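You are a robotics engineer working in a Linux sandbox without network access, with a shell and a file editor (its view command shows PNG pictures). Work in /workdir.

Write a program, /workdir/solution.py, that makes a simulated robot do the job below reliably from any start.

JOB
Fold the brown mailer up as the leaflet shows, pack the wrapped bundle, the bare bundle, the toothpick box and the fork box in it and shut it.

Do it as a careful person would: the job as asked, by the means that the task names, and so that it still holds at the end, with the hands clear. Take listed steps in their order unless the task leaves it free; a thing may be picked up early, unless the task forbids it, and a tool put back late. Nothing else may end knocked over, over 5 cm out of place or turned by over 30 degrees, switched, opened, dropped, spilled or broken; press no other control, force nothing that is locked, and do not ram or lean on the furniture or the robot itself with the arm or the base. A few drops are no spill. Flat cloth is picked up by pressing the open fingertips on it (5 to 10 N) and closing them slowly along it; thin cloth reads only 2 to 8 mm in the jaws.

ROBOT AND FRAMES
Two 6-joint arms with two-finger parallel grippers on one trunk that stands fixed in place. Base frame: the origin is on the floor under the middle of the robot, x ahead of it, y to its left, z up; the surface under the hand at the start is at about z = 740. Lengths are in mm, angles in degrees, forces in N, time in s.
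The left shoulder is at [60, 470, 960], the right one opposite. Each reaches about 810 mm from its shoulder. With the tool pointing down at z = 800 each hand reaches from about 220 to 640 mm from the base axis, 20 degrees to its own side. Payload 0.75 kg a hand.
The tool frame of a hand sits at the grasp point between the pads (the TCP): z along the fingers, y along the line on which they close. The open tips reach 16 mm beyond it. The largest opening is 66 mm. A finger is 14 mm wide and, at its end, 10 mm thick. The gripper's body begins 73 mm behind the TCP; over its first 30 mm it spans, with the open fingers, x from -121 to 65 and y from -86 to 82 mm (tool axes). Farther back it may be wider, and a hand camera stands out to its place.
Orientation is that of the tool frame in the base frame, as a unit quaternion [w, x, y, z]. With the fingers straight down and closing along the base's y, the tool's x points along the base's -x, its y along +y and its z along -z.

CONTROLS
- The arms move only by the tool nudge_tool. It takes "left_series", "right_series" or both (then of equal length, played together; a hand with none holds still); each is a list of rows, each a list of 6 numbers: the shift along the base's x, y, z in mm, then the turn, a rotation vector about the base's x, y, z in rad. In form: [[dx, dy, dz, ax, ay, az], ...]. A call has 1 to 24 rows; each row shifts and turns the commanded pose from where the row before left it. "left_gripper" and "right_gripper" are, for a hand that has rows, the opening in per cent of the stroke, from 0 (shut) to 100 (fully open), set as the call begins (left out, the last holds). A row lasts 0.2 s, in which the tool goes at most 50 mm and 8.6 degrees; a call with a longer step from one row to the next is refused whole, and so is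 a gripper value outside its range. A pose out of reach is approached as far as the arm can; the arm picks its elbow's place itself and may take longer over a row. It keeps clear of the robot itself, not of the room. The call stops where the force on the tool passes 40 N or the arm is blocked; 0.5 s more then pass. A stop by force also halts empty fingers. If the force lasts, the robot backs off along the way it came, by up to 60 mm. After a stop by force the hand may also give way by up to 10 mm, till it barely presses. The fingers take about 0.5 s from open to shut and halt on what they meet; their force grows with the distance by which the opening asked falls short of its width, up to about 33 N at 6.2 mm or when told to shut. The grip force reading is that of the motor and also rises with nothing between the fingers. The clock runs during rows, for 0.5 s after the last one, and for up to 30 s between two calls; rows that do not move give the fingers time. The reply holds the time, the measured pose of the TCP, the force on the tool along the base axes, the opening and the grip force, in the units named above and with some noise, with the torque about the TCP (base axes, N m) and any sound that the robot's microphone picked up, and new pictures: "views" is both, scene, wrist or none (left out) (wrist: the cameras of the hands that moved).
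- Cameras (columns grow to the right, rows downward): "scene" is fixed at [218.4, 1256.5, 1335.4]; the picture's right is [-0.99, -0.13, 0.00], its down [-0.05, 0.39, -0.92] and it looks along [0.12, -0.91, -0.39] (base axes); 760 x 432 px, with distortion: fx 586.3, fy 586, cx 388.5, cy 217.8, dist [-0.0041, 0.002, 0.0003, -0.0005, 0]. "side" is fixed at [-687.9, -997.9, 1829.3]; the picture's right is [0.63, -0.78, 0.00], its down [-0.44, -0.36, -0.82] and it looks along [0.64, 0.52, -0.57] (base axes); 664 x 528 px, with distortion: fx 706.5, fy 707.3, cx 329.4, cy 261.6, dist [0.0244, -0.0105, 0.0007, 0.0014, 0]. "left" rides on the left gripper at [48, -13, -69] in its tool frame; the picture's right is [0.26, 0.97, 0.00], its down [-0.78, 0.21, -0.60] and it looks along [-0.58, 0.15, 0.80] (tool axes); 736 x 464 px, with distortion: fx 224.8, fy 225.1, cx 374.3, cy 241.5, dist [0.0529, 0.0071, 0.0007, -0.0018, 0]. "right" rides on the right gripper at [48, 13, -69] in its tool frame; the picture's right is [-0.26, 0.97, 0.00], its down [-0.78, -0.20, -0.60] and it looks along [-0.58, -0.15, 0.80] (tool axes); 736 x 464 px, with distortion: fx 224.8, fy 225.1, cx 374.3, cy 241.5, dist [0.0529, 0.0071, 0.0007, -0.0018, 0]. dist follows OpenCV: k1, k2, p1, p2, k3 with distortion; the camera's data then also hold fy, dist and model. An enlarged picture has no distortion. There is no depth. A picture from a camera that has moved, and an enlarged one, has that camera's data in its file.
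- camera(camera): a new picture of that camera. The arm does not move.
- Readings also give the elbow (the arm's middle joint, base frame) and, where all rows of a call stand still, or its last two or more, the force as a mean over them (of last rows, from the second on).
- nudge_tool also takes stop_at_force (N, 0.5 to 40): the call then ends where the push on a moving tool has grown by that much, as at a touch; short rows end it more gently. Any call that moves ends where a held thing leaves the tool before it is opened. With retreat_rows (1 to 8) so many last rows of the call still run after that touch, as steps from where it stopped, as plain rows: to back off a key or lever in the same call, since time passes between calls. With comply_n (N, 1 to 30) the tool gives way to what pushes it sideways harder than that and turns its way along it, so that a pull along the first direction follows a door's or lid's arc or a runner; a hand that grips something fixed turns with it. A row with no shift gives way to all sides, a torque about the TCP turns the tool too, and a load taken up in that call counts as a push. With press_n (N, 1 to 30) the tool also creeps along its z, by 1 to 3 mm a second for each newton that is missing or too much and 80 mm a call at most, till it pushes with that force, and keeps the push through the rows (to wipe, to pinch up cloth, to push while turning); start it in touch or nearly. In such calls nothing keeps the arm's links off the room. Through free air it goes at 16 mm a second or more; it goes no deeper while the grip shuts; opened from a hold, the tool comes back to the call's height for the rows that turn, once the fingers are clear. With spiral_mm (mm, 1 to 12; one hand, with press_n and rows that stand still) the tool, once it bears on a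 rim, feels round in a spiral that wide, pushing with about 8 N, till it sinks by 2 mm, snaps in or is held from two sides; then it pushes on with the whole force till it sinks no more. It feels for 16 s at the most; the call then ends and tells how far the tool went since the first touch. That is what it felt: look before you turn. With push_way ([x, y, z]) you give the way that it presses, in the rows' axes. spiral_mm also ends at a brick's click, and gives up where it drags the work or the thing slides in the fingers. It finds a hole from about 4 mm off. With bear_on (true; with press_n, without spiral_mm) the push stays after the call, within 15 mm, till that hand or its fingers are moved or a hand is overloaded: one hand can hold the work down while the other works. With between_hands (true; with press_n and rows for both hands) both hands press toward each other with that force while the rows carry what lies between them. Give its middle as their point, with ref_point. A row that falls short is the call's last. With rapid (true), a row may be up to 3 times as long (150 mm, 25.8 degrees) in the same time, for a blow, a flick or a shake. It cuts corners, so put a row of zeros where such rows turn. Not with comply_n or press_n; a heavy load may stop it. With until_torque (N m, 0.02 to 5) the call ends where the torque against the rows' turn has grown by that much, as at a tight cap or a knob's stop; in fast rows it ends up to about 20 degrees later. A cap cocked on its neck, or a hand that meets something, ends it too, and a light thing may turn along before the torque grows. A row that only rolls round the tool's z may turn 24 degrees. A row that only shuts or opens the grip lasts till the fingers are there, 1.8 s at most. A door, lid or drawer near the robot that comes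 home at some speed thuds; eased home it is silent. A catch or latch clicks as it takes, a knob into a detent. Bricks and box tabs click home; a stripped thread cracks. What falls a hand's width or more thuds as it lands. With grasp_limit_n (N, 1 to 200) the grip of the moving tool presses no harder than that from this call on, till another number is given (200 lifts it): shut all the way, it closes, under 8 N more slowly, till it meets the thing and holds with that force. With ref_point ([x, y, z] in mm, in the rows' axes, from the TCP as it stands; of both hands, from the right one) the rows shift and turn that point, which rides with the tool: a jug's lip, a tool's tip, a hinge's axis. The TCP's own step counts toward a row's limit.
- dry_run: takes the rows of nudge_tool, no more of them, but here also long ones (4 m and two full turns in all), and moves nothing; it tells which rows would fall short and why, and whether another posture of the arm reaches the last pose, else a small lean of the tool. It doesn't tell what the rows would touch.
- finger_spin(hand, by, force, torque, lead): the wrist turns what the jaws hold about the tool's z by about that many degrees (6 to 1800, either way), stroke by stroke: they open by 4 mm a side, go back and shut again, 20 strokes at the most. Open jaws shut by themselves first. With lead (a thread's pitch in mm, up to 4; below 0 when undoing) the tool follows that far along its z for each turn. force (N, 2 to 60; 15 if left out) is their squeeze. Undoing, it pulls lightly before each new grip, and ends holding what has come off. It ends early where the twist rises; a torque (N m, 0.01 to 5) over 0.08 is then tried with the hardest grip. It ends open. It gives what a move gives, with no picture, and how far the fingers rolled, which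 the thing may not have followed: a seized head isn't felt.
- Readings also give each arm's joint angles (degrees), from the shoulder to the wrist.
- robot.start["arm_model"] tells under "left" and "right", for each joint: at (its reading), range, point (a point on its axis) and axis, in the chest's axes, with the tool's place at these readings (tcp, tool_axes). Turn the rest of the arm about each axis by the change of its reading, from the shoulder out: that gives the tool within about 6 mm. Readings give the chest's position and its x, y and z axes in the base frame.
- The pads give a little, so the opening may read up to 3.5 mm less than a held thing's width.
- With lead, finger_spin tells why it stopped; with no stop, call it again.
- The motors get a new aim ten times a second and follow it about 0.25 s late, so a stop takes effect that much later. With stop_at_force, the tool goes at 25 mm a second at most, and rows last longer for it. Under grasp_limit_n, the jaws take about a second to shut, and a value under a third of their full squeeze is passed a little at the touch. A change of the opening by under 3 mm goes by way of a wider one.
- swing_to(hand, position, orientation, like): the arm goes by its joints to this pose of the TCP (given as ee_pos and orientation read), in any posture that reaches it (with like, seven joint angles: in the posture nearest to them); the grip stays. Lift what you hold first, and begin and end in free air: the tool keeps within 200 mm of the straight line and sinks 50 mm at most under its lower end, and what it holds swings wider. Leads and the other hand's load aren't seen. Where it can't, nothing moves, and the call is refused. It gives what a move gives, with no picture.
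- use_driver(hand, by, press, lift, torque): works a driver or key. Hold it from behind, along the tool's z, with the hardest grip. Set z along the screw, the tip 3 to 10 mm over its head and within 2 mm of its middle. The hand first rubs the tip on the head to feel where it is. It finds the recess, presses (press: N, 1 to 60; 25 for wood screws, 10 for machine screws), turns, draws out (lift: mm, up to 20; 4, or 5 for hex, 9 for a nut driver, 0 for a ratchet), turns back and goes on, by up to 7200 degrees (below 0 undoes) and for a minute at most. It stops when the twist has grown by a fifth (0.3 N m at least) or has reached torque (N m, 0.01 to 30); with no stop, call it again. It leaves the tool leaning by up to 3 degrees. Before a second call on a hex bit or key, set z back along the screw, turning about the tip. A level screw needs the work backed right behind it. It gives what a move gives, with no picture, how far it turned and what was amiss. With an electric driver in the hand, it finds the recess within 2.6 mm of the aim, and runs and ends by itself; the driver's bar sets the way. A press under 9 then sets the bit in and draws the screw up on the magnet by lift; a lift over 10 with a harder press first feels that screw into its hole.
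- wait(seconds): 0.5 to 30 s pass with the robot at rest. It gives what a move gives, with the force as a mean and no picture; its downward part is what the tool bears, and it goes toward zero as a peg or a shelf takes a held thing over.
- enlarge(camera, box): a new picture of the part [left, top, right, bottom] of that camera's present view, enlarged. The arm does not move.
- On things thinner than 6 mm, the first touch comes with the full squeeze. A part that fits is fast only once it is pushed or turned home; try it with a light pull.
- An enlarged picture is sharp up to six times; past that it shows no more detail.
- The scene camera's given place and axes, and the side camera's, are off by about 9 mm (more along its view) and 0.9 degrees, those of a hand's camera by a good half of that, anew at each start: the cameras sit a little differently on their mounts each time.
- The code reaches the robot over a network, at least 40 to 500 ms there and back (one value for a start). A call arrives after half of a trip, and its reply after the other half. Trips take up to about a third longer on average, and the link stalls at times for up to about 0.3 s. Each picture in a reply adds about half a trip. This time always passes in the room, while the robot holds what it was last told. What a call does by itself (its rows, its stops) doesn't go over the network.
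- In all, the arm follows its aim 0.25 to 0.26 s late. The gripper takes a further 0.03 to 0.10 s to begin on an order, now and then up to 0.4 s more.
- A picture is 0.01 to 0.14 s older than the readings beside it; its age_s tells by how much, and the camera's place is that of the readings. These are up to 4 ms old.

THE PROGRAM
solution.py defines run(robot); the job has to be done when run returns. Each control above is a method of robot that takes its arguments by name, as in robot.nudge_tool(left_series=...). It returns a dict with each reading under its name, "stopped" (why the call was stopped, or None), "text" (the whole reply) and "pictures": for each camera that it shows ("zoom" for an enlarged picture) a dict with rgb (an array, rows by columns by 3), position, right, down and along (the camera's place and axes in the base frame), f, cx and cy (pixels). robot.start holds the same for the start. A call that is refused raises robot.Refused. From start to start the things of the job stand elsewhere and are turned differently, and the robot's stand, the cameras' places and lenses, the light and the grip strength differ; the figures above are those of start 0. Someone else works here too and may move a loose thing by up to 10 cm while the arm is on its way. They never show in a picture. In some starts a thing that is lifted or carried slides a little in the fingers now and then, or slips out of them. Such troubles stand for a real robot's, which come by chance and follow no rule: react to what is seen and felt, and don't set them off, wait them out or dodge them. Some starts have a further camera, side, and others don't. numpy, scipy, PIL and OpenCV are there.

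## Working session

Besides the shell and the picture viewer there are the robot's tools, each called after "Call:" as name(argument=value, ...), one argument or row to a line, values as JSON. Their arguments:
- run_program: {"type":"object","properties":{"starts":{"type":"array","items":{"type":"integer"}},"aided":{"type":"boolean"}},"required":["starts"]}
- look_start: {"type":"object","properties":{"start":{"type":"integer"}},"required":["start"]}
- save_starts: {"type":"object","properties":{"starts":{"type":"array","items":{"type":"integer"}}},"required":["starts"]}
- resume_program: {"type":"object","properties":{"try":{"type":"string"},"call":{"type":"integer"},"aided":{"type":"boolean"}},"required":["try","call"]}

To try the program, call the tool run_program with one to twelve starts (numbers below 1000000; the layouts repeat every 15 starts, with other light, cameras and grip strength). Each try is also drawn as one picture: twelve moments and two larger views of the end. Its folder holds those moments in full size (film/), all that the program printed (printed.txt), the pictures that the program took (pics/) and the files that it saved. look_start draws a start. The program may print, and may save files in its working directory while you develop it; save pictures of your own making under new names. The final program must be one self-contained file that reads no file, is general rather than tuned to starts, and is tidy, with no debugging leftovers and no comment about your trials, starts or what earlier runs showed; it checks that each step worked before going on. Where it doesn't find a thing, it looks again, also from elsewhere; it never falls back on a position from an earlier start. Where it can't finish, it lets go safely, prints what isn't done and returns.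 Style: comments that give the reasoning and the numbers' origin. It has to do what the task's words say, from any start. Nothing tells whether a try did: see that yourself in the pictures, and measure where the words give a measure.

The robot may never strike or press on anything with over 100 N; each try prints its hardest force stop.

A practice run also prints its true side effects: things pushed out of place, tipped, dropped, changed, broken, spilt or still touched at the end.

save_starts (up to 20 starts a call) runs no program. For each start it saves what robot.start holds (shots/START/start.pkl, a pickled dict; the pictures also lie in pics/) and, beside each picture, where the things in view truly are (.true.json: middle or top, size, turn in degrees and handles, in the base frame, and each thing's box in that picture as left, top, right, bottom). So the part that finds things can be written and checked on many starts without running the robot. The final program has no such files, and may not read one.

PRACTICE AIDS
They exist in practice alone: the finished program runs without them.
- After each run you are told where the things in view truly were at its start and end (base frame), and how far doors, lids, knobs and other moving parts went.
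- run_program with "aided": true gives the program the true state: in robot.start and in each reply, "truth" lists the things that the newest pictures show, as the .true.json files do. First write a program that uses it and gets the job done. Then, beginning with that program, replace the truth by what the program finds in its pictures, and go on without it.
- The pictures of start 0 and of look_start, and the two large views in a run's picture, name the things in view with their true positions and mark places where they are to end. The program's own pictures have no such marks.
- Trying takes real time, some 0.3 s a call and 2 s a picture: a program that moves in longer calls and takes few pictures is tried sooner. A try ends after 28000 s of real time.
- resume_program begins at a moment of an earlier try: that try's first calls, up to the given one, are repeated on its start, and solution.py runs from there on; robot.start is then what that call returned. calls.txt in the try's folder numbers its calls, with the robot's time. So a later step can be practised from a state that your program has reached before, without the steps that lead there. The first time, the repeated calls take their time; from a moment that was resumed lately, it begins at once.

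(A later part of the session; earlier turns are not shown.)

```bash
cd /workdir; cat src/f_arm.py src/g_calib.py src/h_job.py
```

```text
# ---------------------------------------------------------------------------
# Moving the arms
# ---------------------------------------------------------------------------
# A joint comes to rest behind its command. These figures, in degrees for each joint, are a least-squares fit of
# readings against commands.
SAG = np.array([0, 0.2, 0.083, 0.3, 0.18, 0])               # per N m of the arm's own weight
DRAG = np.array([0.17, 0.62, 0.0, 0.15, 0.28, 0.18])        # friction, against the way the joint last turned
LOAD_DRAG = np.array([0, 0.08, 0.15, 0, 0, 0])              # more friction per N m
GIVE = 1 / np.array([2.4, 4.6, 4.0, 0.9, 1.4, 0.3])         # per N m from outside
NO_PUSH = np.zeros(3)


class Arm:
    """Turns wanted true poses into commanded ones, and readings into true poses."""

    def __init__(self, start, hand):
        self.name = hand
        self.chain = Chain(start, hand)
        self.offset = np.zeros(6)        # the true joint angles less their readings
        view = View(start["pictures"][hand])
        self.tint = table_tint(view)
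        self.given_mount = inv(read_pose(start, hand)) @ view.given
        self.mount = self.given_mount    # the camera in the tool frame
        self.trim = np.zeros(6)          # what is learnt of the lag beyond the fitted figures
        self.out_of_step = False         # whether the robot's commanded pose may differ from `sent`
        self.update(start)
        self.rebase()

    def update(self, reply):
        self.joints = self.chain.inverse(read_pose(reply, self.name), reply[self.name + "_joint angles"][5] < 0)
        self.opening = reply[self.name + "_opening"]

    @property
    def pose(self):
        """Where the tool truly is."""
        return self.chain.forward(self.joints + self.offset)

    @property
    def goal(self):
        """Where it was last asked to be."""
        return self.chain.forward(self.aim + self.offset)

    def weight_torque(self, q):
        """N m at each joint, from rough link masses (kg) of an arm of this size."""
        T, axes, points = self.chain.frames(q)
        elbow, wrist = points[2], points[3]
        links = ((0.8, 0.69 * elbow + 0.31 * points[0], 2), (0.32, 0.65 * elbow + 0.35 * wrist, 3),
                 (0.41, 0.15 * elbow + 0.85 * wrist, 4), (0.72, apply(T, [-8, 0, -100]), 6))
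        torque = np.zeros(6)
        for mass, centre, carried_by in links:
            torque[:carried_by] += (np.cross(centre - points, -0.00981 * mass * EZ) * axes).sum(1)[:carried_by]
        return torque

    def command(self, q):
        """The commanded pose under which the arm rests at these readings with the present push."""
        load = self.weight_torque(q)
        T, axes, points = self.chain.frames(q)
        effort = (np.cross(tip_of(T) - points, self.push / 1000) * axes).sum(1)
        friction = self.heading * (DRAG + LOAD_DRAG * np.abs(load - effort))
        return self.chain.forward(q - SAG * load + GIVE * effort + friction + self.trim)

    def rebase(self, pushing=False):
        """At the start and after a stop the robot is told to stay just where it is. A call that ends on a row
        out of reach leaves it pushing, with a command that can only be found again in free air."""
        self.aim = self.joints.copy()    # the readings that the last row asked for
        if pushing:
            self.out_of_step = True
        else:
            self.heading = np.zeros(6)   # -1..1: which way each joint last turned
            self.push = NO_PUSH          # the force that the fingertips are to put on what they touch
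        self.sent = self.command(self.aim)

    def learn(self):
        """In free air, what the arm misses its aim by is lag. Only a part is taken over, since friction varies."""
        if self.out_of_step:
            self.sent, self.out_of_step = self.command(self.joints), False
        else:
            self.trim += 0.6 * np.clip(self.aim - self.joints, -0.6, 0.6)

    def row(self, joints, push):
        """The row that brings the arm to these true joint angles, pushing there with that force."""
        q = joints - self.offset
        self.heading = np.clip(self.heading + (q - self.aim) / 0.15, -1, 1)
        self.aim, self.push = q, push
        before, self.sent = self.sent, self.command(q)
        return [*(self.sent[:3, 3] - before[:3, 3]), *logm(self.sent[:3, :3] @ before[:3, :3].T)]


class Rig:
    """Both arms, moved together along paths of true poses."""

    def __init__(self, robot):
        self.robot = robot
        self.arms = {hand: Arm(robot.start, hand) for hand in HANDS}
        self.clicks = 0                  # how many the microphone has picked up

    def take(self, reply):
        self.clicks += sum(line.count("click") for line in reply["text"].split("\n") if line.startswith("heard"))
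        for arm in self.arms.values():
            arm.update(reply)
        KEEP(self, reply)

    def plan(self, paths, speed):
        """For each hand the (joints, push) of every row. A row lasts 0.2 s and changes a push by 3 N at most."""
        plan = {hand: [(arm.aim + arm.offset, arm.push)] for hand, arm in self.arms.items()}
        for k in range(max(map(len, paths.values()), default=1)):
            legs, rows = {}, 1
            for hand, arm in self.arms.items():
                a, pushed = b, push = plan[hand][-1]
                if k < len(paths.get(hand, ())):
                    T, push = paths[hand][k] if isinstance(paths[hand][k], tuple) else (paths[hand][k], NO_PUSH)
                    if arm.chain.margin(T) < 0:
                        raise Trouble(f"the {hand} arm does not reach far enough")
                    b = arm.chain.inverse(T)
                legs[hand] = a, b, pushed, push
                rows = max(rows, arm.chain.length(a, b) / (0.2 * speed), np.linalg.norm(push - pushed) / 3)
            for hand, (a, b, pushed, push) in legs.items():
                plan[hand] += [(self.arms[hand].chain.between(a, b, s), pushed + s * (push - pushed))
                               for s in steps(0, 1, 1 / (rows - 0.05))]
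        return {hand: rows[1:] for hand, rows in plan.items()}

    def move(self, paths, speed=120.0, grip=None, free=(), pause=0):
        """Runs each hand to a pose, or a (pose, push), or through a list of them; the k-th ones are reached together.

        `grip` holds openings in mm, `free` names hands that end in free air, and `pause` adds rows that stand still.
        """
        plan = self.plan({hand: path if isinstance(path, list) else [path] for hand, path in paths.items()}, speed)
        PLAN(self, plan, speed, grip)
        aims, rows = list(zip(*(plan[hand] for hand in HANDS))), []
        for both in aims + aims[-1:] * pause:
            row = np.array([self.arms[hand].row(*aim) for hand, aim in zip(HANDS, both)])
            # Where joints turn back, the allowance for friction can carry a row past its limits (50 mm, 0.15 rad).
            parts = int((np.linalg.norm(row.reshape(2, 2, 3), axis=2) / (49, 0.147)).max()) + 1
            rows += [row / parts] * parts
        grips = {hand + "_gripper": float(np.clip(100 * mm / OPEN, 0, 100)) for hand, mm in (grip or {}).items()}
        for first in range(0, len(rows), 24):
            series = {hand + "_series": np.array(rows[first:first + 24])[:, k].tolist() for k, hand in enumerate(HANDS)}
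            reply = self.robot.nudge_tool(**series, **(grips if first == 0 else {}))
            self.take(reply)
            TRACE(self, HANDS)
            if reply["stopped"] or "hand out of reach" in reply["text"]:
                for arm in self.arms.values():
                    arm.rebase(pushing=not reply["stopped"])
                raise Halt(reply["stopped"] or "an arm fell short")
        for hand in free:
            self.arms[hand].learn()

    def lean_on(self, paths, **options):
        """A move under a push, taken up again after a stop: the joints' friction can lift the reading to the robot's
        40 N, and card that slides along a finger can pass for a held thing that leaves it. Pictures check the result."""
        for _ in range(3):
            try:
                return self.move(paths, **options)
            except Halt:
                continue

    def wait(self, seconds):
        for part in np.diff([*range(0, seconds, 30), seconds]):
            self.take(self.robot.wait(seconds=float(part)))

    def set_grip(self, hand, mm):
        """The fingers take up to a second, delays included; rows that stand still give them that time."""
        self.move({}, grip={hand: mm}, pause=3)

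    def back_off(self, hand, mm):
        """The pose that far back along the fingers."""
        return self.arms[hand].goal @ pose(p=(0, 0, -mm))


# ---------------------------------------------------------------------------
# Calibration. The fingers show where a hand camera sits on the tool, and the flat blank shows where the camera is.
# ---------------------------------------------------------------------------
MOUNT_SD = spread((3, 3, 6), 0.35)      # the description's "good half" of 9 mm and 0.9 degrees, most along the view
OFFSET_SD = np.array([1.0, 1.5, 1.5, 2.5, 2.5, 2.5])      # degrees for each joint; together the description's 2 to 6


def finger_edges():
    """Points on the outline of the open fingers' last 36 mm (tool frame), the outline's way there, and the way out.
    The tapers are measured on hand pictures."""
    rows = []
    for s in (1, -1):
        for u in np.arange(3.0, 36, 3):
            rows += [[(8.3 + 0.2 * u, s * (OPEN / 2 + 2.3 + 0.434 * u), 16 - u), (0.2, s * 0.434, -1), (1, s * 0.3, 0.3)],
                     [(-1.5 - 0.361 * u, s * (OPEN / 2 + 0.099 * u), 16 - u), (-0.361, s * 0.099, -1), (-1, -s, 0)]]
        rows += [[(x, s * OPEN / 2, 16), (1, 0, 0), (0, -s, 1)] for x in (1.0, 3.4, 5.8)]
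    return np.array(rows).transpose(1, 0, 2)


def fit_mount(views, given):
    """Where a hand camera sits in the tool frame, from its open black fingers, and that fit's information.
    None if the fingers are not made out. In the median of the pictures they stay and the background fades."""
    points, along, outward = finger_edges()
    view = views[0]
    grey = np.median([v.rgb.astype(np.float32).mean(2) for v in views], 0).astype(np.float32)

    def fit(x):
        for span in (26, 16, 8, 4, 3):
            pixels, on, out = view.project(np.stack([points, points + along, points + outward]), given @ twist(x))[0]
            way = (on - pixels)[:, ::-1] * [1, -1]
            way *= (np.sign(((out - pixels) * way).sum(1)) / np.hypot(*way.T))[:, None]
            profile = sample(grey, pixels[:, None] + way[:, None] * np.arange(-span - 3, span + 4)[None, :, None])
            slope = profile[:, 4:-2] - profile[:, 2:-4]
            offset, height = peak(slope * (profile[:, 6:] > 1.6 * profile[:, :-6]), slope)
            target, seen = pixels + way * (offset - span)[:, None], height > 12

            def misses(x):
                miss = ((view.project(points, given @ twist(x))[0] - target) * way).sum(1)
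                return np.concatenate([miss * seen / max(0.7, span / 6), x / MOUNT_SD])
            result = least_squares(misses, x, loss="cauchy", x_scale=MOUNT_SD)
            x = result.x
        return (seen & (np.abs(result.fun[:-6]) < 1.5)).mean(), given @ twist(x), result.jac.T @ result.jac
    # So near the lens, a few millimetres shift the outline farther than the widest span; hence many first guesses.
    firsts = [MOUNT_SD * (*shift, 0, 0, 0) for shift in product((0, -2, 2), repeat=3)]
    share, mount, information = max(map(fit, firsts), key=lambda found: found[0])
    LOG("mount", share, untwist(inv(given) @ mount) * ([1] * 3 + [57] * 3))
    return (mount, information) if share > 0.6 else None


def sight_blank(view):
    """A camera's pose in the flat blank's frame and the information on it, or None if the blank is not clear."""
    frame, agreement = find_blank(view)
    if agreement < 0.5:
        return None
    fit = Fit([view], frame, {}, spread(0, 0), {}, [spread(20, 4)], (20, 14, 10, 6, 4, 3, 3))
    if fit.matched.sum() < 60 or fit.matched.mean() < 0.6:
        return None
    return inv(frame) @ view.pose, fit.evidence[-6:, -6:]


def calibrate(arms, sightings, mounts, frame):
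    """Sets the arms' joint offsets and camera mounts. Returns the blank's frame, and how many standard deviations each
    sighting misses by. A sighting is (hand, joint readings, camera pose in the blank's frame, information)."""
    # The joints' play lets a camera lie about 0.7 mm and 0.12 degrees off any rigid model.
    play = np.diag(spread(0.7, 0.12) ** 2)
    roots = [np.linalg.cholesky(np.linalg.inv(np.linalg.inv(information + 1e-4 * np.linalg.inv(play)) + play)).T
             for *_, information in sightings]

    def unpack(x):
        hands = {hand: (x[12 * k:][:6], mounts[hand][0] @ twist(x[12 * k + 6:])) for k, hand in enumerate(HANDS)}
        return hands, frame @ twist([*x[24:26], 0, 0, 0, x[26]])

    def misses(x):
        hands, blank = unpack(x)
        out = [root @ untwist(inv(blank @ seen) @ arms[hand].chain.forward(q + hands[hand][0]) @ hands[hand][1])
               for root, (hand, q, seen, _) in zip(roots, sightings)]
        for k, hand in enumerate(HANDS):
            out += [x[12 * k:][:6] / OFFSET_SD, np.linalg.cholesky(mounts[hand][1]).T @ x[12 * k + 6:][:6]]
        return np.concatenate(out)
    result = least_squares(misses, np.zeros(27), loss="soft_l1", f_scale=2.0, x_scale="jac")
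    hands, blank = unpack(result.x)
    for hand in HANDS:
        arms[hand].offset, arms[hand].mount = hands[hand]
    return blank, np.linalg.norm(result.fun[:6 * len(sightings)].reshape(-1, 6), axis=1)


PARK = (-50, 255, 115)
# Tip, way of the fingers and side of the camera, from which a hand sees its half of the mailer past its open fingers.
LOOKOUTS = (((-70, 150, 170), (0.4, -0.4, -1), (-1, 0.7, 0)), ((-20, 260, 200), (0, -0.5, -1), (-0.3, 1, 0)))


class Cell(Rig):
    """The arms together with what is known of the cameras and the mailer."""

    def __init__(self, robot):
        super().__init__(robot)
        self.frame = None                # the mailer's pose on the table
        self.angles = dict.fromkeys(HINGES + ["rock"], 0.0)
        self.scene_start = View(robot.start["pictures"]["scene"])
        self.scene = self.scene_start.given      # the scene camera's true pose, once it is calibrated

    def at(self, hand, place, along=(0, 0, -1), across=(-1, 0, 0), point=TIP):
        """A hand's pose, given in the mailer's frame as for the left hand and mirrored for the right one."""
        mirror = np.array([1, SIDE[hand], 1])
        return self.frame @ hand_pose(mirror * place, mirror * along, mirror * across, mirror * point)

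    def on(self, hand, panel, angles, place, along, across, point=TIP, frame=None):
        """The same in the flat coordinates of a panel, with the creases at these angles."""
        mirror = np.array([1, SIDE[hand], 1])
        poses = panel_poses(self.frame if frame is None else frame, {**self.angles, **angles})
        return poses[panel] @ hand_pose(mirror * place, mirror * along, mirror * across, mirror * point)

    def shifted(self, T, *shift):
        return pose(p=self.frame[:3, :3] @ shift) @ T

    def parked(self, hand, like=None):
        """Upright beside the mailer, where the hand has room to roll; rolled as it is for the pose `like`."""
        arm = self.arms[hand]
        T = self.at(hand, PARK)
        T[:2, 3] = np.clip(T[:2, 3] * (1, SIDE[hand]), (290, 200), (400, 400)) * (1, SIDE[hand])
        q, w = arm.chain.inverse(T), arm.chain.inverse(arm.goal if like is None else like)
        q[5] = np.clip(w[5] + w[3] * np.cos(np.radians(w[4])), -170, 170)
        return arm.chain.forward(q)

    def park(self, *hands):
        self.move({hand: self.parked(hand) for hand in hands}, speed=170, free=hands)

    def travel(self, goals, opening=0.0):
        self.move({hand: [self.parked(hand), self.parked(hand, T), T] for hand, T in goals.items()}, speed=170,
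                  grip=dict.fromkeys(goals, opening), free=goals)

    def withdraw(self):
        """Lets go and takes both hands out of the work: back along the fingers, up, outward and then to the side.
        The lower hand goes last, as it may be holding the mailer down against a sprung flap."""
        for hand in sorted(HANDS, key=lambda hand: -tip_of(self.arms[hand].pose)[2]):
            arm = self.arms[hand]
            for _ in range(3):
                try:
                    self.move({hand: arm.goal}, pause=3, grip={hand: min(arm.opening + 10, OPEN)} if arm.opening > 1 else None)
                    T = next(T for T in (self.back_off(hand, 45), self.shifted(arm.goal, 0, 0, 30), arm.goal) if arm.chain.margin(T) >= 0)
                    _, y, z = apply(inv(self.frame), tip_of(T))
                    up = self.shifted(T, 0, 0, max(0, 100 - z))
                    out = self.shifted(up, 0, SIDE[hand] * max(0, 230 - SIDE[hand] * y), 0)
                    self.move({hand: [T for T in (T, up, out) if arm.chain.margin(T) >= 0]}, speed=70)
                    self.park(hand)
                    break
                except Halt:
                    continue

    def hand_view(self, hand):
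        view = View(self.robot.camera(camera=hand)["pictures"][hand])
        view.pose, view.tint = self.arms[hand].pose @ self.arms[hand].mount, self.arms[hand].tint
        return view

    def scene_view(self, width=640.0):
        """The mailer's part of the scene camera's picture, enlarged."""
        whole = self.scene_start
        middle, depth = whole.project(apply(self.frame, (50, 0, 50)), self.scene)
        half = whole.size / whole.size[0] * width / 2 / depth * whole.K[0, 0]
        middle = np.clip(middle, half, whole.size - half)
        view = View(self.robot.enlarge(camera="scene", box=[int(v) for v in (*(middle - half), *(middle + half))])["pictures"]["zoom"])
        view.pose, view.tint = self.scene @ inv(whole.given) @ view.given, table_tint(whole)
        return view

    def look(self, hands, expected=None, mishaps=(), tolerance=0.09):
        """Measures the mailer from where these hands are and with the scene camera. `expected` holds the angles that
        the last step should have left, `mishaps` those that it may have left. Tells whether the mailer was made out."""
        views = [self.hand_view(hand) for hand in hands] + [self.scene_view()]
        states = [(self.frame, {**self.angles, **angles}) for angles in ([expected, {}, *mishaps] if expected else [{}])]
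        loose = [name for name in expected or () if name != "rock"]
        SHOT(self, views, states, loose)
        state, misfit = find_mailer(views, states, loose)
        LOOKED(self, state, misfit, expected or {})
        if misfit < tolerance:
            self.frame, self.angles = state
        return misfit < tolerance

    def shows(self, hand, angles):
        """Whether the pictures fit these angles better than those last measured."""
        shape = Silhouette([self.hand_view(hand), self.scene_view()], self.frame)
        LOG("shows", shape.score((self.frame, {**self.angles, **angles})) - shape.score((self.frame, self.angles)), ANG(self.robot.last))
        return shape.score((self.frame, {**self.angles, **angles})) > shape.score((self.frame, self.angles))

    def inspect(self, expected=None, mishaps=()):
        for lookout in LOOKOUTS:
            self.travel({hand: self.at(hand, *lookout) for hand in HANDS}, OPEN)
            if self.look(HANDS, expected, mishaps):
                return
        raise Trouble("the mailer is not as expected, and its shape cannot be made out")

    def until(self, what, done, action, expected=None, mishaps=(), tries=3):
        """Repeats a step, with a look after each try, till it has worked."""
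        for _ in range(tries):
            if done():
                return
            LOG("STEP", what, "t=%.0f" % self.reply["time_s"])
            try:
                action()
            except Trouble as halt:
                LOG("HALT", halt)
                self.withdraw()
            self.inspect(expected, mishaps)
            SAVE(self, what.replace(" ", "_"))
        if not done():
            raise Trouble(f"could not {what}")

    def slide(self, target):
        """Clamps the mailer between the two hands and slides it: flat by the back ears' edges, else by its side walls."""
        flat = self.angles["back"] < 45
        x, y, z, lean, down = (78, 184.5, -1, -0.1, 3) if flat else (0, 141, 24, 0.7, 0)
        edge, level = TIP - PAD_Y * EY, dict.fromkeys(HANDS, z)

        def clamp(gap, up=0.0, squeeze=0.0):
            return {hand: (self.at(hand, (x, y + gap, level[hand] + up), (0, -lean, -1), -EX, edge),
                           -SIDE[hand] * squeeze * self.frame[:3, 1] - down * (up == 0) * EZ) for hand in HANDS}
        self.travel({hand: T for hand, (T, _) in clamp(14, 25).items()})
        self.move({hand: (T, 2.5 * push) for hand, (T, push) in clamp(12).items()}, speed=25)
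        if flat:
            level.update({hand: np.clip(apply(self.arms[hand].pose, TIP - SIDE[hand] * PAD_Y * EY)[2] - TABLE, -6, 3) for hand in HANDS})
        self.move({hand: [clamp(12)[hand], clamp(0, 0, 5)[hand]] for hand in HANDS}, speed=20)
        LOG("clamp", level["left"], level["right"], *[(tip_of(a.pose) - tip_of(a.goal)) @ self.frame[:3, :3] for a in self.arms.values()])
        start, path = self.frame, []
        for s in steps(0, 1, 0.2):
            self.frame = blend(start, target, s)
            path.append(clamp(0, 0, 5))
        self.move({hand: [stage[hand] for stage in path] for hand in HANDS}, speed=30)
        self.move({hand: [clamp(*stage)[hand] for stage in ((0, 0), (10, 2), (14, 25))] for hand in HANDS}, speed=50)

    def lies_at(self, target, mm, degrees):
        off = inv(target) @ self.frame
        return np.linalg.norm(off[:2, 3]) < mm and abs(yaw_of(off)) < degrees

    def line_up(self, target):
        self.until("line up the mailer", lambda: self.lies_at(target, 8, 2.5), lambda: self.slide(target))

    def survey(self):
        """Finds the blank and calibrates both arms and the scene camera on it. Tells whether all pictures agree."""
        stations = (((-30, 170, 190), (0, 0, -1), (-1, 0.6, 0)), ((-70, 140, 120), (0.35, -0.2, -1), (-1, 0.1, 0)),
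                    ((10, 200, 120), (0, -0.5, -1), (-0.2, 1, 0)), ((-70, 200, 90), (0.1, -0.4, -1), (-0.8, 0.8, 0)),
                    ((-40, 130, 110), (-0.1, 0, -1), (-1, -0.3, 0)), LOOKOUTS[0])
        sightings, views = [], {hand: [] for hand in HANDS}
        for station in stations:
            self.move({hand: self.at(hand, *station) for hand in HANDS}, free=HANDS, pause=1)
            for hand in HANDS:
                view = self.hand_view(hand)
                views[hand].append(view)
                seen = sight_blank(view)
                if seen:
                    sightings.append((hand, self.arms[hand].joints, 0, *seen))
        if min(sum(sighting[0] == hand for sighting in sightings) for hand in HANDS) < 3:
            return False
        mounts = {hand: fit_mount(views[hand], self.arms[hand].given_mount) for hand in HANDS}
        (self.frame,), misses = calibrate(self.arms, sightings, mounts, [self.frame])
        LOG("survey", len(sightings), misses, self.frame[:2, 3], yaw_of(self.frame), *[self.arms[h].offset for h in HANDS])
        for _ in range(2):
            view = self.scene_view()
            seen = sight_blank(view)
            if seen:
                self.scene = self.frame @ seen[0] @ inv(view.given) @ self.scene_start.given
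                return np.median(misses) < 5
            self.park(*HANDS)
        return False

    def find(self):
        """Finds the flat blank, by either hand's camera or the scene camera, and surveys it."""
        views = [View(self.robot.start["pictures"][camera]) for camera in (*HANDS, "scene")]
        for _ in range(3):
            self.frame, agreement = max(map(find_blank, views), key=lambda found: found[1] > 0.5)
            LOG("find", agreement)
            if agreement > 0.3 and self.survey():
                return
            self.move({hand: hand_pose((330, SIDE[hand] * 150, TABLE + 240), -EZ, -EX) for hand in HANDS}, free=HANDS)
            views = [self.hand_view(hand) for hand in HANDS[::-1]]
        raise Trouble("the flat mailer cannot be made out")
```

```bash
cd /workdir; cat src/i_walls.py src/j_sides.py
```

```text
FACE = np.array([PAD_X, 0, TIP[2]])      # the lower edge of the shut fingers' face on the camera's side
UPRIGHT = 68.0
STRIDE = 46.0


class Walls(Cell):
    def hold_down(self, hand, T, force=15.0):
        """Sets the shut fingers on the card at the pose T and presses."""
        self.move({hand: pose(p=25 * EZ) @ T}, grip={hand: 0}, free=[hand])
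        self.move({hand: [T, (T, -force * EZ)]}, speed=30)

    def lift_edge(self, hand, crease, radius, rest, top, push):
        """Raises a panel by its cut edge from the angle `rest` to `top`, while the other hand holds the mailer.
        `crease` lies on the table with x from that edge to the crease. Returns the function that goes on along the arc.

        No finger gets under card that lies flat. So one of the spread fingers butts the edge and takes it 10 mm up by
        friction; the hand rolls till the other finger's end is 6 mm below the card, and that one takes over as a ramp.
        """
        holder, way = other(hand), crease[:3, 0]
        held, press = self.arms[holder].goal, self.arms[holder].push
        half, level, low = STRIDE / 2 + PAD_Y, 0.0, np.degrees(10 / radius)

        def finger(angle, lean, roll=0.0, yaw=0.0, corner=0, up=6.0, gap=0.0):
            R = rot(EZ, -yaw) @ rot(EY, -lean) @ rot(EX, roll) @ np.diag([1.0, -1, -1])
            place = (-radius * np.cos(np.radians(angle)) - gap, corner * half, radius * np.sin(np.radians(angle)) + level)
            return crease @ pose(R, place - R @ (FACE - corner * half * EY - up * EZ))

        def bear(poses, forces, rise, speed):
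            forces = np.broadcast_to(forces, len(poses))
            self.move({hand: [(T, force * way + rise * EZ) for T, force in zip(poses, forces)],
                       holder: [(held, press - 0.6 * force * way) for force in forces]}, speed=speed)

        def arc(angles, forces, rise=1.0):
            bear([finger(a, min(a - 1, 24), up=np.interp(a, (22, 45), (6, 8))) for a in angles], forces, rise, 40)

        def first(angle, gap=0.0, roll=-2):
            return finger(angle, -5, roll, 3, 1, 0, gap)

        def ahead():
            """Without card to bear on, each newton of the push carries the fingers about 2.5 mm on."""
            return (tip_of(self.arms[hand].pose) - tip_of(self.arms[hand].goal)) @ way

        def walk():
            nonlocal level, radius
            self.move({hand: first(low, 9)}, speed=60, grip={hand: STRIDE}, free=[hand])
            self.move({hand: [first(0, 7), (first(0, 7), -7 * EZ)]}, speed=20)
            level = np.clip(apply(self.arms[hand].pose, FACE - half * EY)[2] - TABLE, -6, 4)
            self.move({hand: [(first(0, 7), -2 * EZ), (first(0), -2 * EZ)]}, speed=15)
            bear([first(0)], push, -1, 10)
            LOG("butt", level, ahead())
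            if ahead() > 1.5 * push:
                return False
            radius -= np.clip(ahead(), -3, 3)
            bear([first(0.9 * low), first(low, roll=5.3), finger(low, -5, 5.3, 0, 1, 0), finger(low, -5, 5.3, -3, -1)], push, 0, 20)
            bear([finger(1.2 * low, 0, 0, -3, -1), finger(1.6 * low, 4)], push, 0.5, 40)
            LOG("lift", ahead(), ANG(self.reply))
            return ahead() < 1.5 * push
        if rest > 6:
            self.move({hand: finger(rest, min(rest - 1, 24), gap=14)}, speed=60, grip={hand: STRIDE}, free=[hand])
            bear([finger(rest, min(rest - 1, 24))], push / 2, 0, 15)
        else:
            for _ in range(4):
                if walk():
                    break
                bear([finger(2 * low, 0), finger(2 * low, 0, gap=14)], 0, 0, 40)
            else:
                raise Halt("an edge keeps slipping off the fingers")
        angles = steps(max(rest, 1.6 * low), top, 5)
        arc(angles, np.interp(angles, (10, 30), (0.7 * push, push - 3)))
        return arc

    def berth(self):
        """Where the flat blank is worked on: the left hand just reaches its back wall, and the robot's stand leaves
        the right one room at its front edge. Sideways it moves 10 mm at most, for the things that lie beside it."""
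        y = self.frame[1, 3]
        return on_table(383, y + np.clip(30 - y, -10, 10), 0)

    def raise_front_edge(self):
        hold = self.at("left", (103, 45, CARD), (0, -0.15, -1))
        self.travel({"left": pose(p=70 * EZ) @ hold, "right": self.at("right", (-125, 110, 110), across=EX)})
        self.hold_down("left", hold)
        self.angles["rock"] = rest = self.angles["back"]
        if rest > 28:
            return
        self.move({"right": self.at("right", (-130, 0, 50 + 2 * rest), across=EX)})
        arc = self.lift_edge("right", self.frame @ pose(p=HALF_DEPTH * EX), HALF_DEPTH + 112, rest, 66, 6)
        self.wait(20)
        arc(steps(66, 34, 5), 1, 0)
        self.move({"right": self.shifted(self.arms["right"].goal, -22, 0, -5)}, speed=25)

    def fold_front_wall(self):
        def grip(angle, frame, x=-86.0):
            return self.on("right", "front", {"front": angle}, (x, 95, 0), (1, -0.22, 0), EY, frame=frame)

        def slanted(tilt, x):
            raised = tilted(self.frame, tilt)
            front = panel_poses(raised, self.angles)["front"]
            return front @ turn_about(np.array([-99.0, 0, 0]), EY, max(0, 22 - rest)) @ inv(front) @ grip(rest, raised, x)
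        rest, tilt = self.angles["front"], max(self.angles["rock"], 35)
        self.move({"right": slanted(tilt, -132)}, grip={"right": 60}, free=["right"])
        if not self.look(["right"], {"rock": tilt, "back": tilt}, tolerance=0.15) or self.angles["rock"] < 26:
            raise Halt("the front edge has not stayed up")
        flat, rest, tilt = self.frame, self.angles["front"], self.angles["rock"]
        home = on_table(361, flat[1, 3], 4)
        self.move({"right": [slanted(tilt, -128), slanted(tilt, -86)]}, speed=60)
        self.pinch("right")
        self.move({"left": [self.arms["left"].goal, self.back_off("left", 50), self.at("left", (0, 230, 170))]})
        first = max(rest, 40)
        self.move({"right": [grip(a, tilted(flat, tilt)) for a in steps(max(rest, 22), first, 8)]}, speed=50)
        self.move({"right": [(grip(first + s * (80 - first), tilted(flat, tilt * (1 - s))), -4 * EZ) for s in steps(0, 1, 0.2)]}, speed=50)
        self.move({"right": [(grip(80 + 25 * s, blend(flat, home, s)), -3 * EZ) for s in steps(0, 1, 0.2)]}, speed=50)
        self.frame = home
        self.angles.update(rock=0.0, front=80.0)
        self.move({"right": [(grip(a, home), -6 * EZ) for a in steps(105, 131, 6)]}, speed=50)
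        self.wait(40)
        self.move({"right": [grip(a, home) for a in steps(131, 80, 8)]}, speed=50)

    def pinch(self, hand):
        """Shuts the jaws on card, on which they read 1.6 to 2.8 mm."""
        self.set_grip(hand, 0)
        LOG("pinch", self.arms[hand].opening, ANG(self.reply))
        if not 0.8 < self.arms[hand].opening < 8:
            raise Halt("the jaws missed the card")

    def fold_back_wall(self):
        def grip(angle, y=102.0, roll=0.0):
            return self.on("left", "tuck", {"back": angle}, (242, y, 0), -EY, (1, 0, -roll))
        # A little high and rolled, the hand keeps its rail and bracket 10 mm above the things on the table.
        self.move({"left": [grip(self.angles["back"] + 25, 200), grip(self.angles["back"] + 4, 150, 0.12)]}, grip={"left": 60}, free=["left"])
        if not self.look(["left"], {"back": self.angles["back"], "front": 80.0}, tolerance=0.15) or self.angles["back"] < 20:
            raise Halt("the lid is not where it can be gripped")
        rest = self.angles["back"] + 6
        self.move({"left": [grip(rest - 2, 145, 0.12), grip(rest - 2, roll=0.12), grip(rest)]}, speed=60)
        self.pinch("left")
        self.set_grip("right", 24)
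        self.move({"right": self.back_off("right", 55)})
        self.move({"right": self.at("right", (0, 40, 85), (0.25, 0, -1), EX)}, grip={"right": 0})
        self.hold_down("right", self.at("right", (0, 25, CARD), (0.25, 0, -1), EX))
        self.move({"left": [grip(a) for a in steps(rest, 90, 6)]}, speed=60)
        self.move({"left": [(grip(90), -8 * EZ)], "right": [self.arms["right"].goal]}, speed=60)
        self.move({"right": [self.back_off("right", 70), self.at("right", (-60, 260, 130), across=(0, 1, 0))]})
        self.angles["back"] = 77.0
        self.move({"left": [(grip(a), -8 * EZ) for a in steps(90, 133, 6)]}, speed=60)
        LOG(ANG(self.reply))
        self.wait(40)
        self.move({"left": [(grip(a), -4 * EZ) for a in steps(133, 80, 6)]}, speed=60)
        self.move({"left": grip(80)})
        self.set_grip("left", 50)
        self.move({"left": self.back_off("left", 60)})
        self.move({"left": self.shifted(self.arms["left"].goal, -100, 60, 0)})

    def fold_long_walls(self):
        if self.angles["front"] < UPRIGHT or self.angles["rock"] > 4:
            if self.angles["front"] < 20 and self.angles["back"] < 45 and not self.lies_at(self.berth(), 20, 6):
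                self.line_up(self.berth())
            self.raise_front_edge()
            self.fold_front_wall()
        else:
            T = self.at("right", (22, 25, CARD), (0, -0.2, -1), EX)
            self.travel({"right": pose(p=130 * EZ) @ T, "left": self.at("left", (0, 230, 170))})
            self.hold_down("right", T)
        self.fold_back_wall()


HEEL = np.array([-PAD_X, 0, TIP[2]])
CROOK = np.array([-PAD_X, 0, LEDGE])


class Sides(Walls):
    def hold_floor(self, hand, y=35.0):
        T = self.at(hand, (-3, y, CARD), (0.25, -0.1, -1), EX)
        self.travel({hand: pose(p=85 * EZ) @ T})
        self.hold_down(hand, T, 20.0)

    def leave_floor(self, hand):
        T = self.arms[hand].goal
        self.move({hand: [T, pose(p=85 * EZ) @ T]}, speed=90)
        self.park(hand)

    def ear_finger(self, hand, wall, angle, gap=0.0):
        """The shut fingers' end against the outer face of an ear that stands at this angle."""
        along, across = ((0.15, -0.1 - angle / 700, -1), -EX) if wall == "front" else ((0.2, -1.05 - angle / 900, -1), -EX)
        R = self.at(hand, (0, 0, 0), along, across)[:3, :3]
        ear = panel_poses(self.frame, {**self.angles, f"{hand} {wall} ear": angle})[f"{hand} {wall} ear"]
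        stout = np.abs(ear[:3, 2] @ R[:, :2]) @ (PAD_X, PAD_Y)
        x = (HALF_DEPTH + 29) * (-1 if wall == "front" else 1)
        return pose(R, apply(ear, (x, SIDE[hand] * (EAR_Y + 36), -CARD / 2 - stout - gap)) - R @ TIP)

    def fold_ears(self, hand):
        self.park(hand)
        self.hold_floor(other(hand))
        for wall in ("front", "back"):
            rest = self.angles[f"{hand} {wall} ear"]
            if rest > UPRIGHT:
                continue
            first = self.ear_finger(hand, wall, rest, 12)
            self.travel({hand: first @ pose(p=(0, 0, -70))})
            self.move({hand: first}, speed=80)
            self.move({hand: [self.ear_finger(hand, wall, a) for a in steps(rest, 134, 12)]}, speed=50)
            LOG(hand, wall, ANG(self.reply))
            self.wait(10)
            self.move({hand: [self.ear_finger(hand, wall, a) for a in steps(134, 62, 12)]}, speed=50)
            self.move({hand: self.back_off(hand, 70)}, speed=90)
        self.park(hand)
        self.leave_floor(other(hand))

    def fold_side(self, hand):
        self.park(hand)
        self.hold_floor(other(hand), 80)
        self.raise_side(hand)
        self.roll_side(hand)
        self.shut_side(hand)
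        self.park(hand)
        self.leave_floor(other(hand))

    def raise_side(self, hand):
        s, radius, rest = SIDE[hand], INNER_END + TAB - HALF_LENGTH, self.angles[f"{hand} outer"]
        if rest > 6:
            self.travel({hand: self.at(hand, (0, 271, 100), across=-EY)}, STRIDE)
        else:
            self.travel({hand: self.at(hand, (0, 240, 40), across=-EY)}, STRIDE)
            self.move({hand: [self.at(hand, (0, y, 10), across=-EY) for y in (240, 282)]}, speed=50)
        self.lift_edge(hand, self.frame @ pose(rot(EZ, -90 * s), s * HALF_LENGTH * EY), radius, rest, max(45, rest + 7), 4)
        if rest < 20 and not self.shows(hand, {f"{hand} outer": 36.0, f"{hand} top": 10.0, f"{hand} inner": 10.0}):
            raise Halt("the side flap has slipped off the fingers")
        self.set_grip(hand, 0)
        LOG("45", ANG(self.reply))

    def side_finger(self, hand, y, z, lean, point, x=-25.0):
        """The shut fingers at a side wall, the camera inward and the wrist leaning outward."""
        return self.at(hand, (x, y, z), (0, -np.tan(np.radians(lean)), -1), -EY, point)

    def on_inner_wall(self, hand, angle, radius, push, z=64.0):
        """Pushes the inner wall, turned in by this angle from upright, at that far from its crease."""
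        c, s = np.cos(np.radians(angle)), np.sin(np.radians(angle))
        T = self.side_finger(hand, 135 - radius * s + CARD / 2 * c, z + radius * c + CARD / 2 * s, 38, FACE if angle < 52 else HEEL)
        return T, push * self.frame[:3, :3] @ (0, -SIDE[hand] * c, -s)

    def roll_side(self, hand):
        radius = INNER_END - HALF_LENGTH - 10
        self.move({hand: [self.side_finger(hand, HALF_LENGTH + 1.5 + radius * np.cos(a), radius * np.sin(a), 24 + 14 * s, FACE, -25 * s)
                          for s in steps(0, 1, 0.2) for a in [np.radians(45 + 45 * s)]]}, speed=70)
        LOG("up", ANG(self.reply))
        self.move({hand: [self.on_inner_wall(hand, *step, z=61) for step in ((20, 45, 0), (40, 42, 2), (65, 34, 4), (90, 29, 6))]}, speed=40)
        LOG("over", ANG(self.reply))
        self.move({hand: [self.on_inner_wall(hand, *step) for step in ((110, 26, 8), (125, 25, 9), (140, 25, 10))]}, speed=30)
        LOG("down", ANG(self.reply))

    def lean_on(self, paths, **options):
        """A move under a heavy push. The joints' friction can lift the reading to the robot's 40 N stop."""
        for _ in range(3):
            try:
                return self.move(paths, **options)
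            except Halt:
                pass

    def shut_side(self, hand):
        held = self.arms[other(hand)].goal
        self.clicks = 0
        for attempt in range(4):
            for lean in (38, 30, 23, 17, 12, 7, 2, -2, -6, -9, -12, -14, -16) + (-16,) * 8:
                T = self.side_finger(hand, np.interp(lean, (0, 38), (123, 133)), np.interp(lean, (-16, 38), (58, 66)), lean, CROOK)
                force = self.frame[:3, :3] @ (0, SIDE[hand] * np.interp(lean, (10, 38), (15, 0)), -np.interp(lean, (0, 38), (28, 20)))
                self.lean_on({hand: (T, force), other(hand): (held, -20 * EZ - 0.6 * force * (1, 1, 0))}, speed=20)
                self.wait(4)
                crook = apply(inv(self.frame) @ self.arms[hand].pose, CROOK)
                if lean in (38, 12, -6, -16): LOG(lean, crook, np.round(self.arms[hand].force).astype(int), ANG(self.reply))
                if self.clicks >= 2 or crook[2] < 52:
                    break
            self.lean_on({hand: (T, force / 3), other(hand): (held, -20 * EZ)}, speed=20)
            if self.clicks >= 2:
                break
            self.lean_on({hand: [(self.side_finger(hand, 124, 74, 5, CROOK), force * (0.5, 0.5, 0)), self.on_inner_wall(hand, 145, 25, 9)]}, speed=30)
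            LOG("again", ANG(self.reply))
        self.move({hand: [self.side_finger(hand, 120, 66, -6, CROOK), self.side_finger(hand, 118, 80, 3, CROOK), self.side_finger(hand, 118, 76, 3, TIP)]}, speed=60)
        if self.clicks >= 2:
            LOG("locked", ANG(self.reply))
            T = self.side_finger(hand, 131, 60, 0, TIP, -15)
            self.lean_on({hand: [self.shifted(T, 0, 0, 12), T, (T, -20 * EZ)]}, speed=30)
            self.wait(12)
            LOG("hem", apply(inv(self.frame), tip_of(self.arms[hand].pose)), ANG(self.reply))
            self.lean_on({hand: T}, speed=30)
        self.move({hand: self.side_finger(hand, 135, 125, 3, CROOK, -35)}, speed=60)
```

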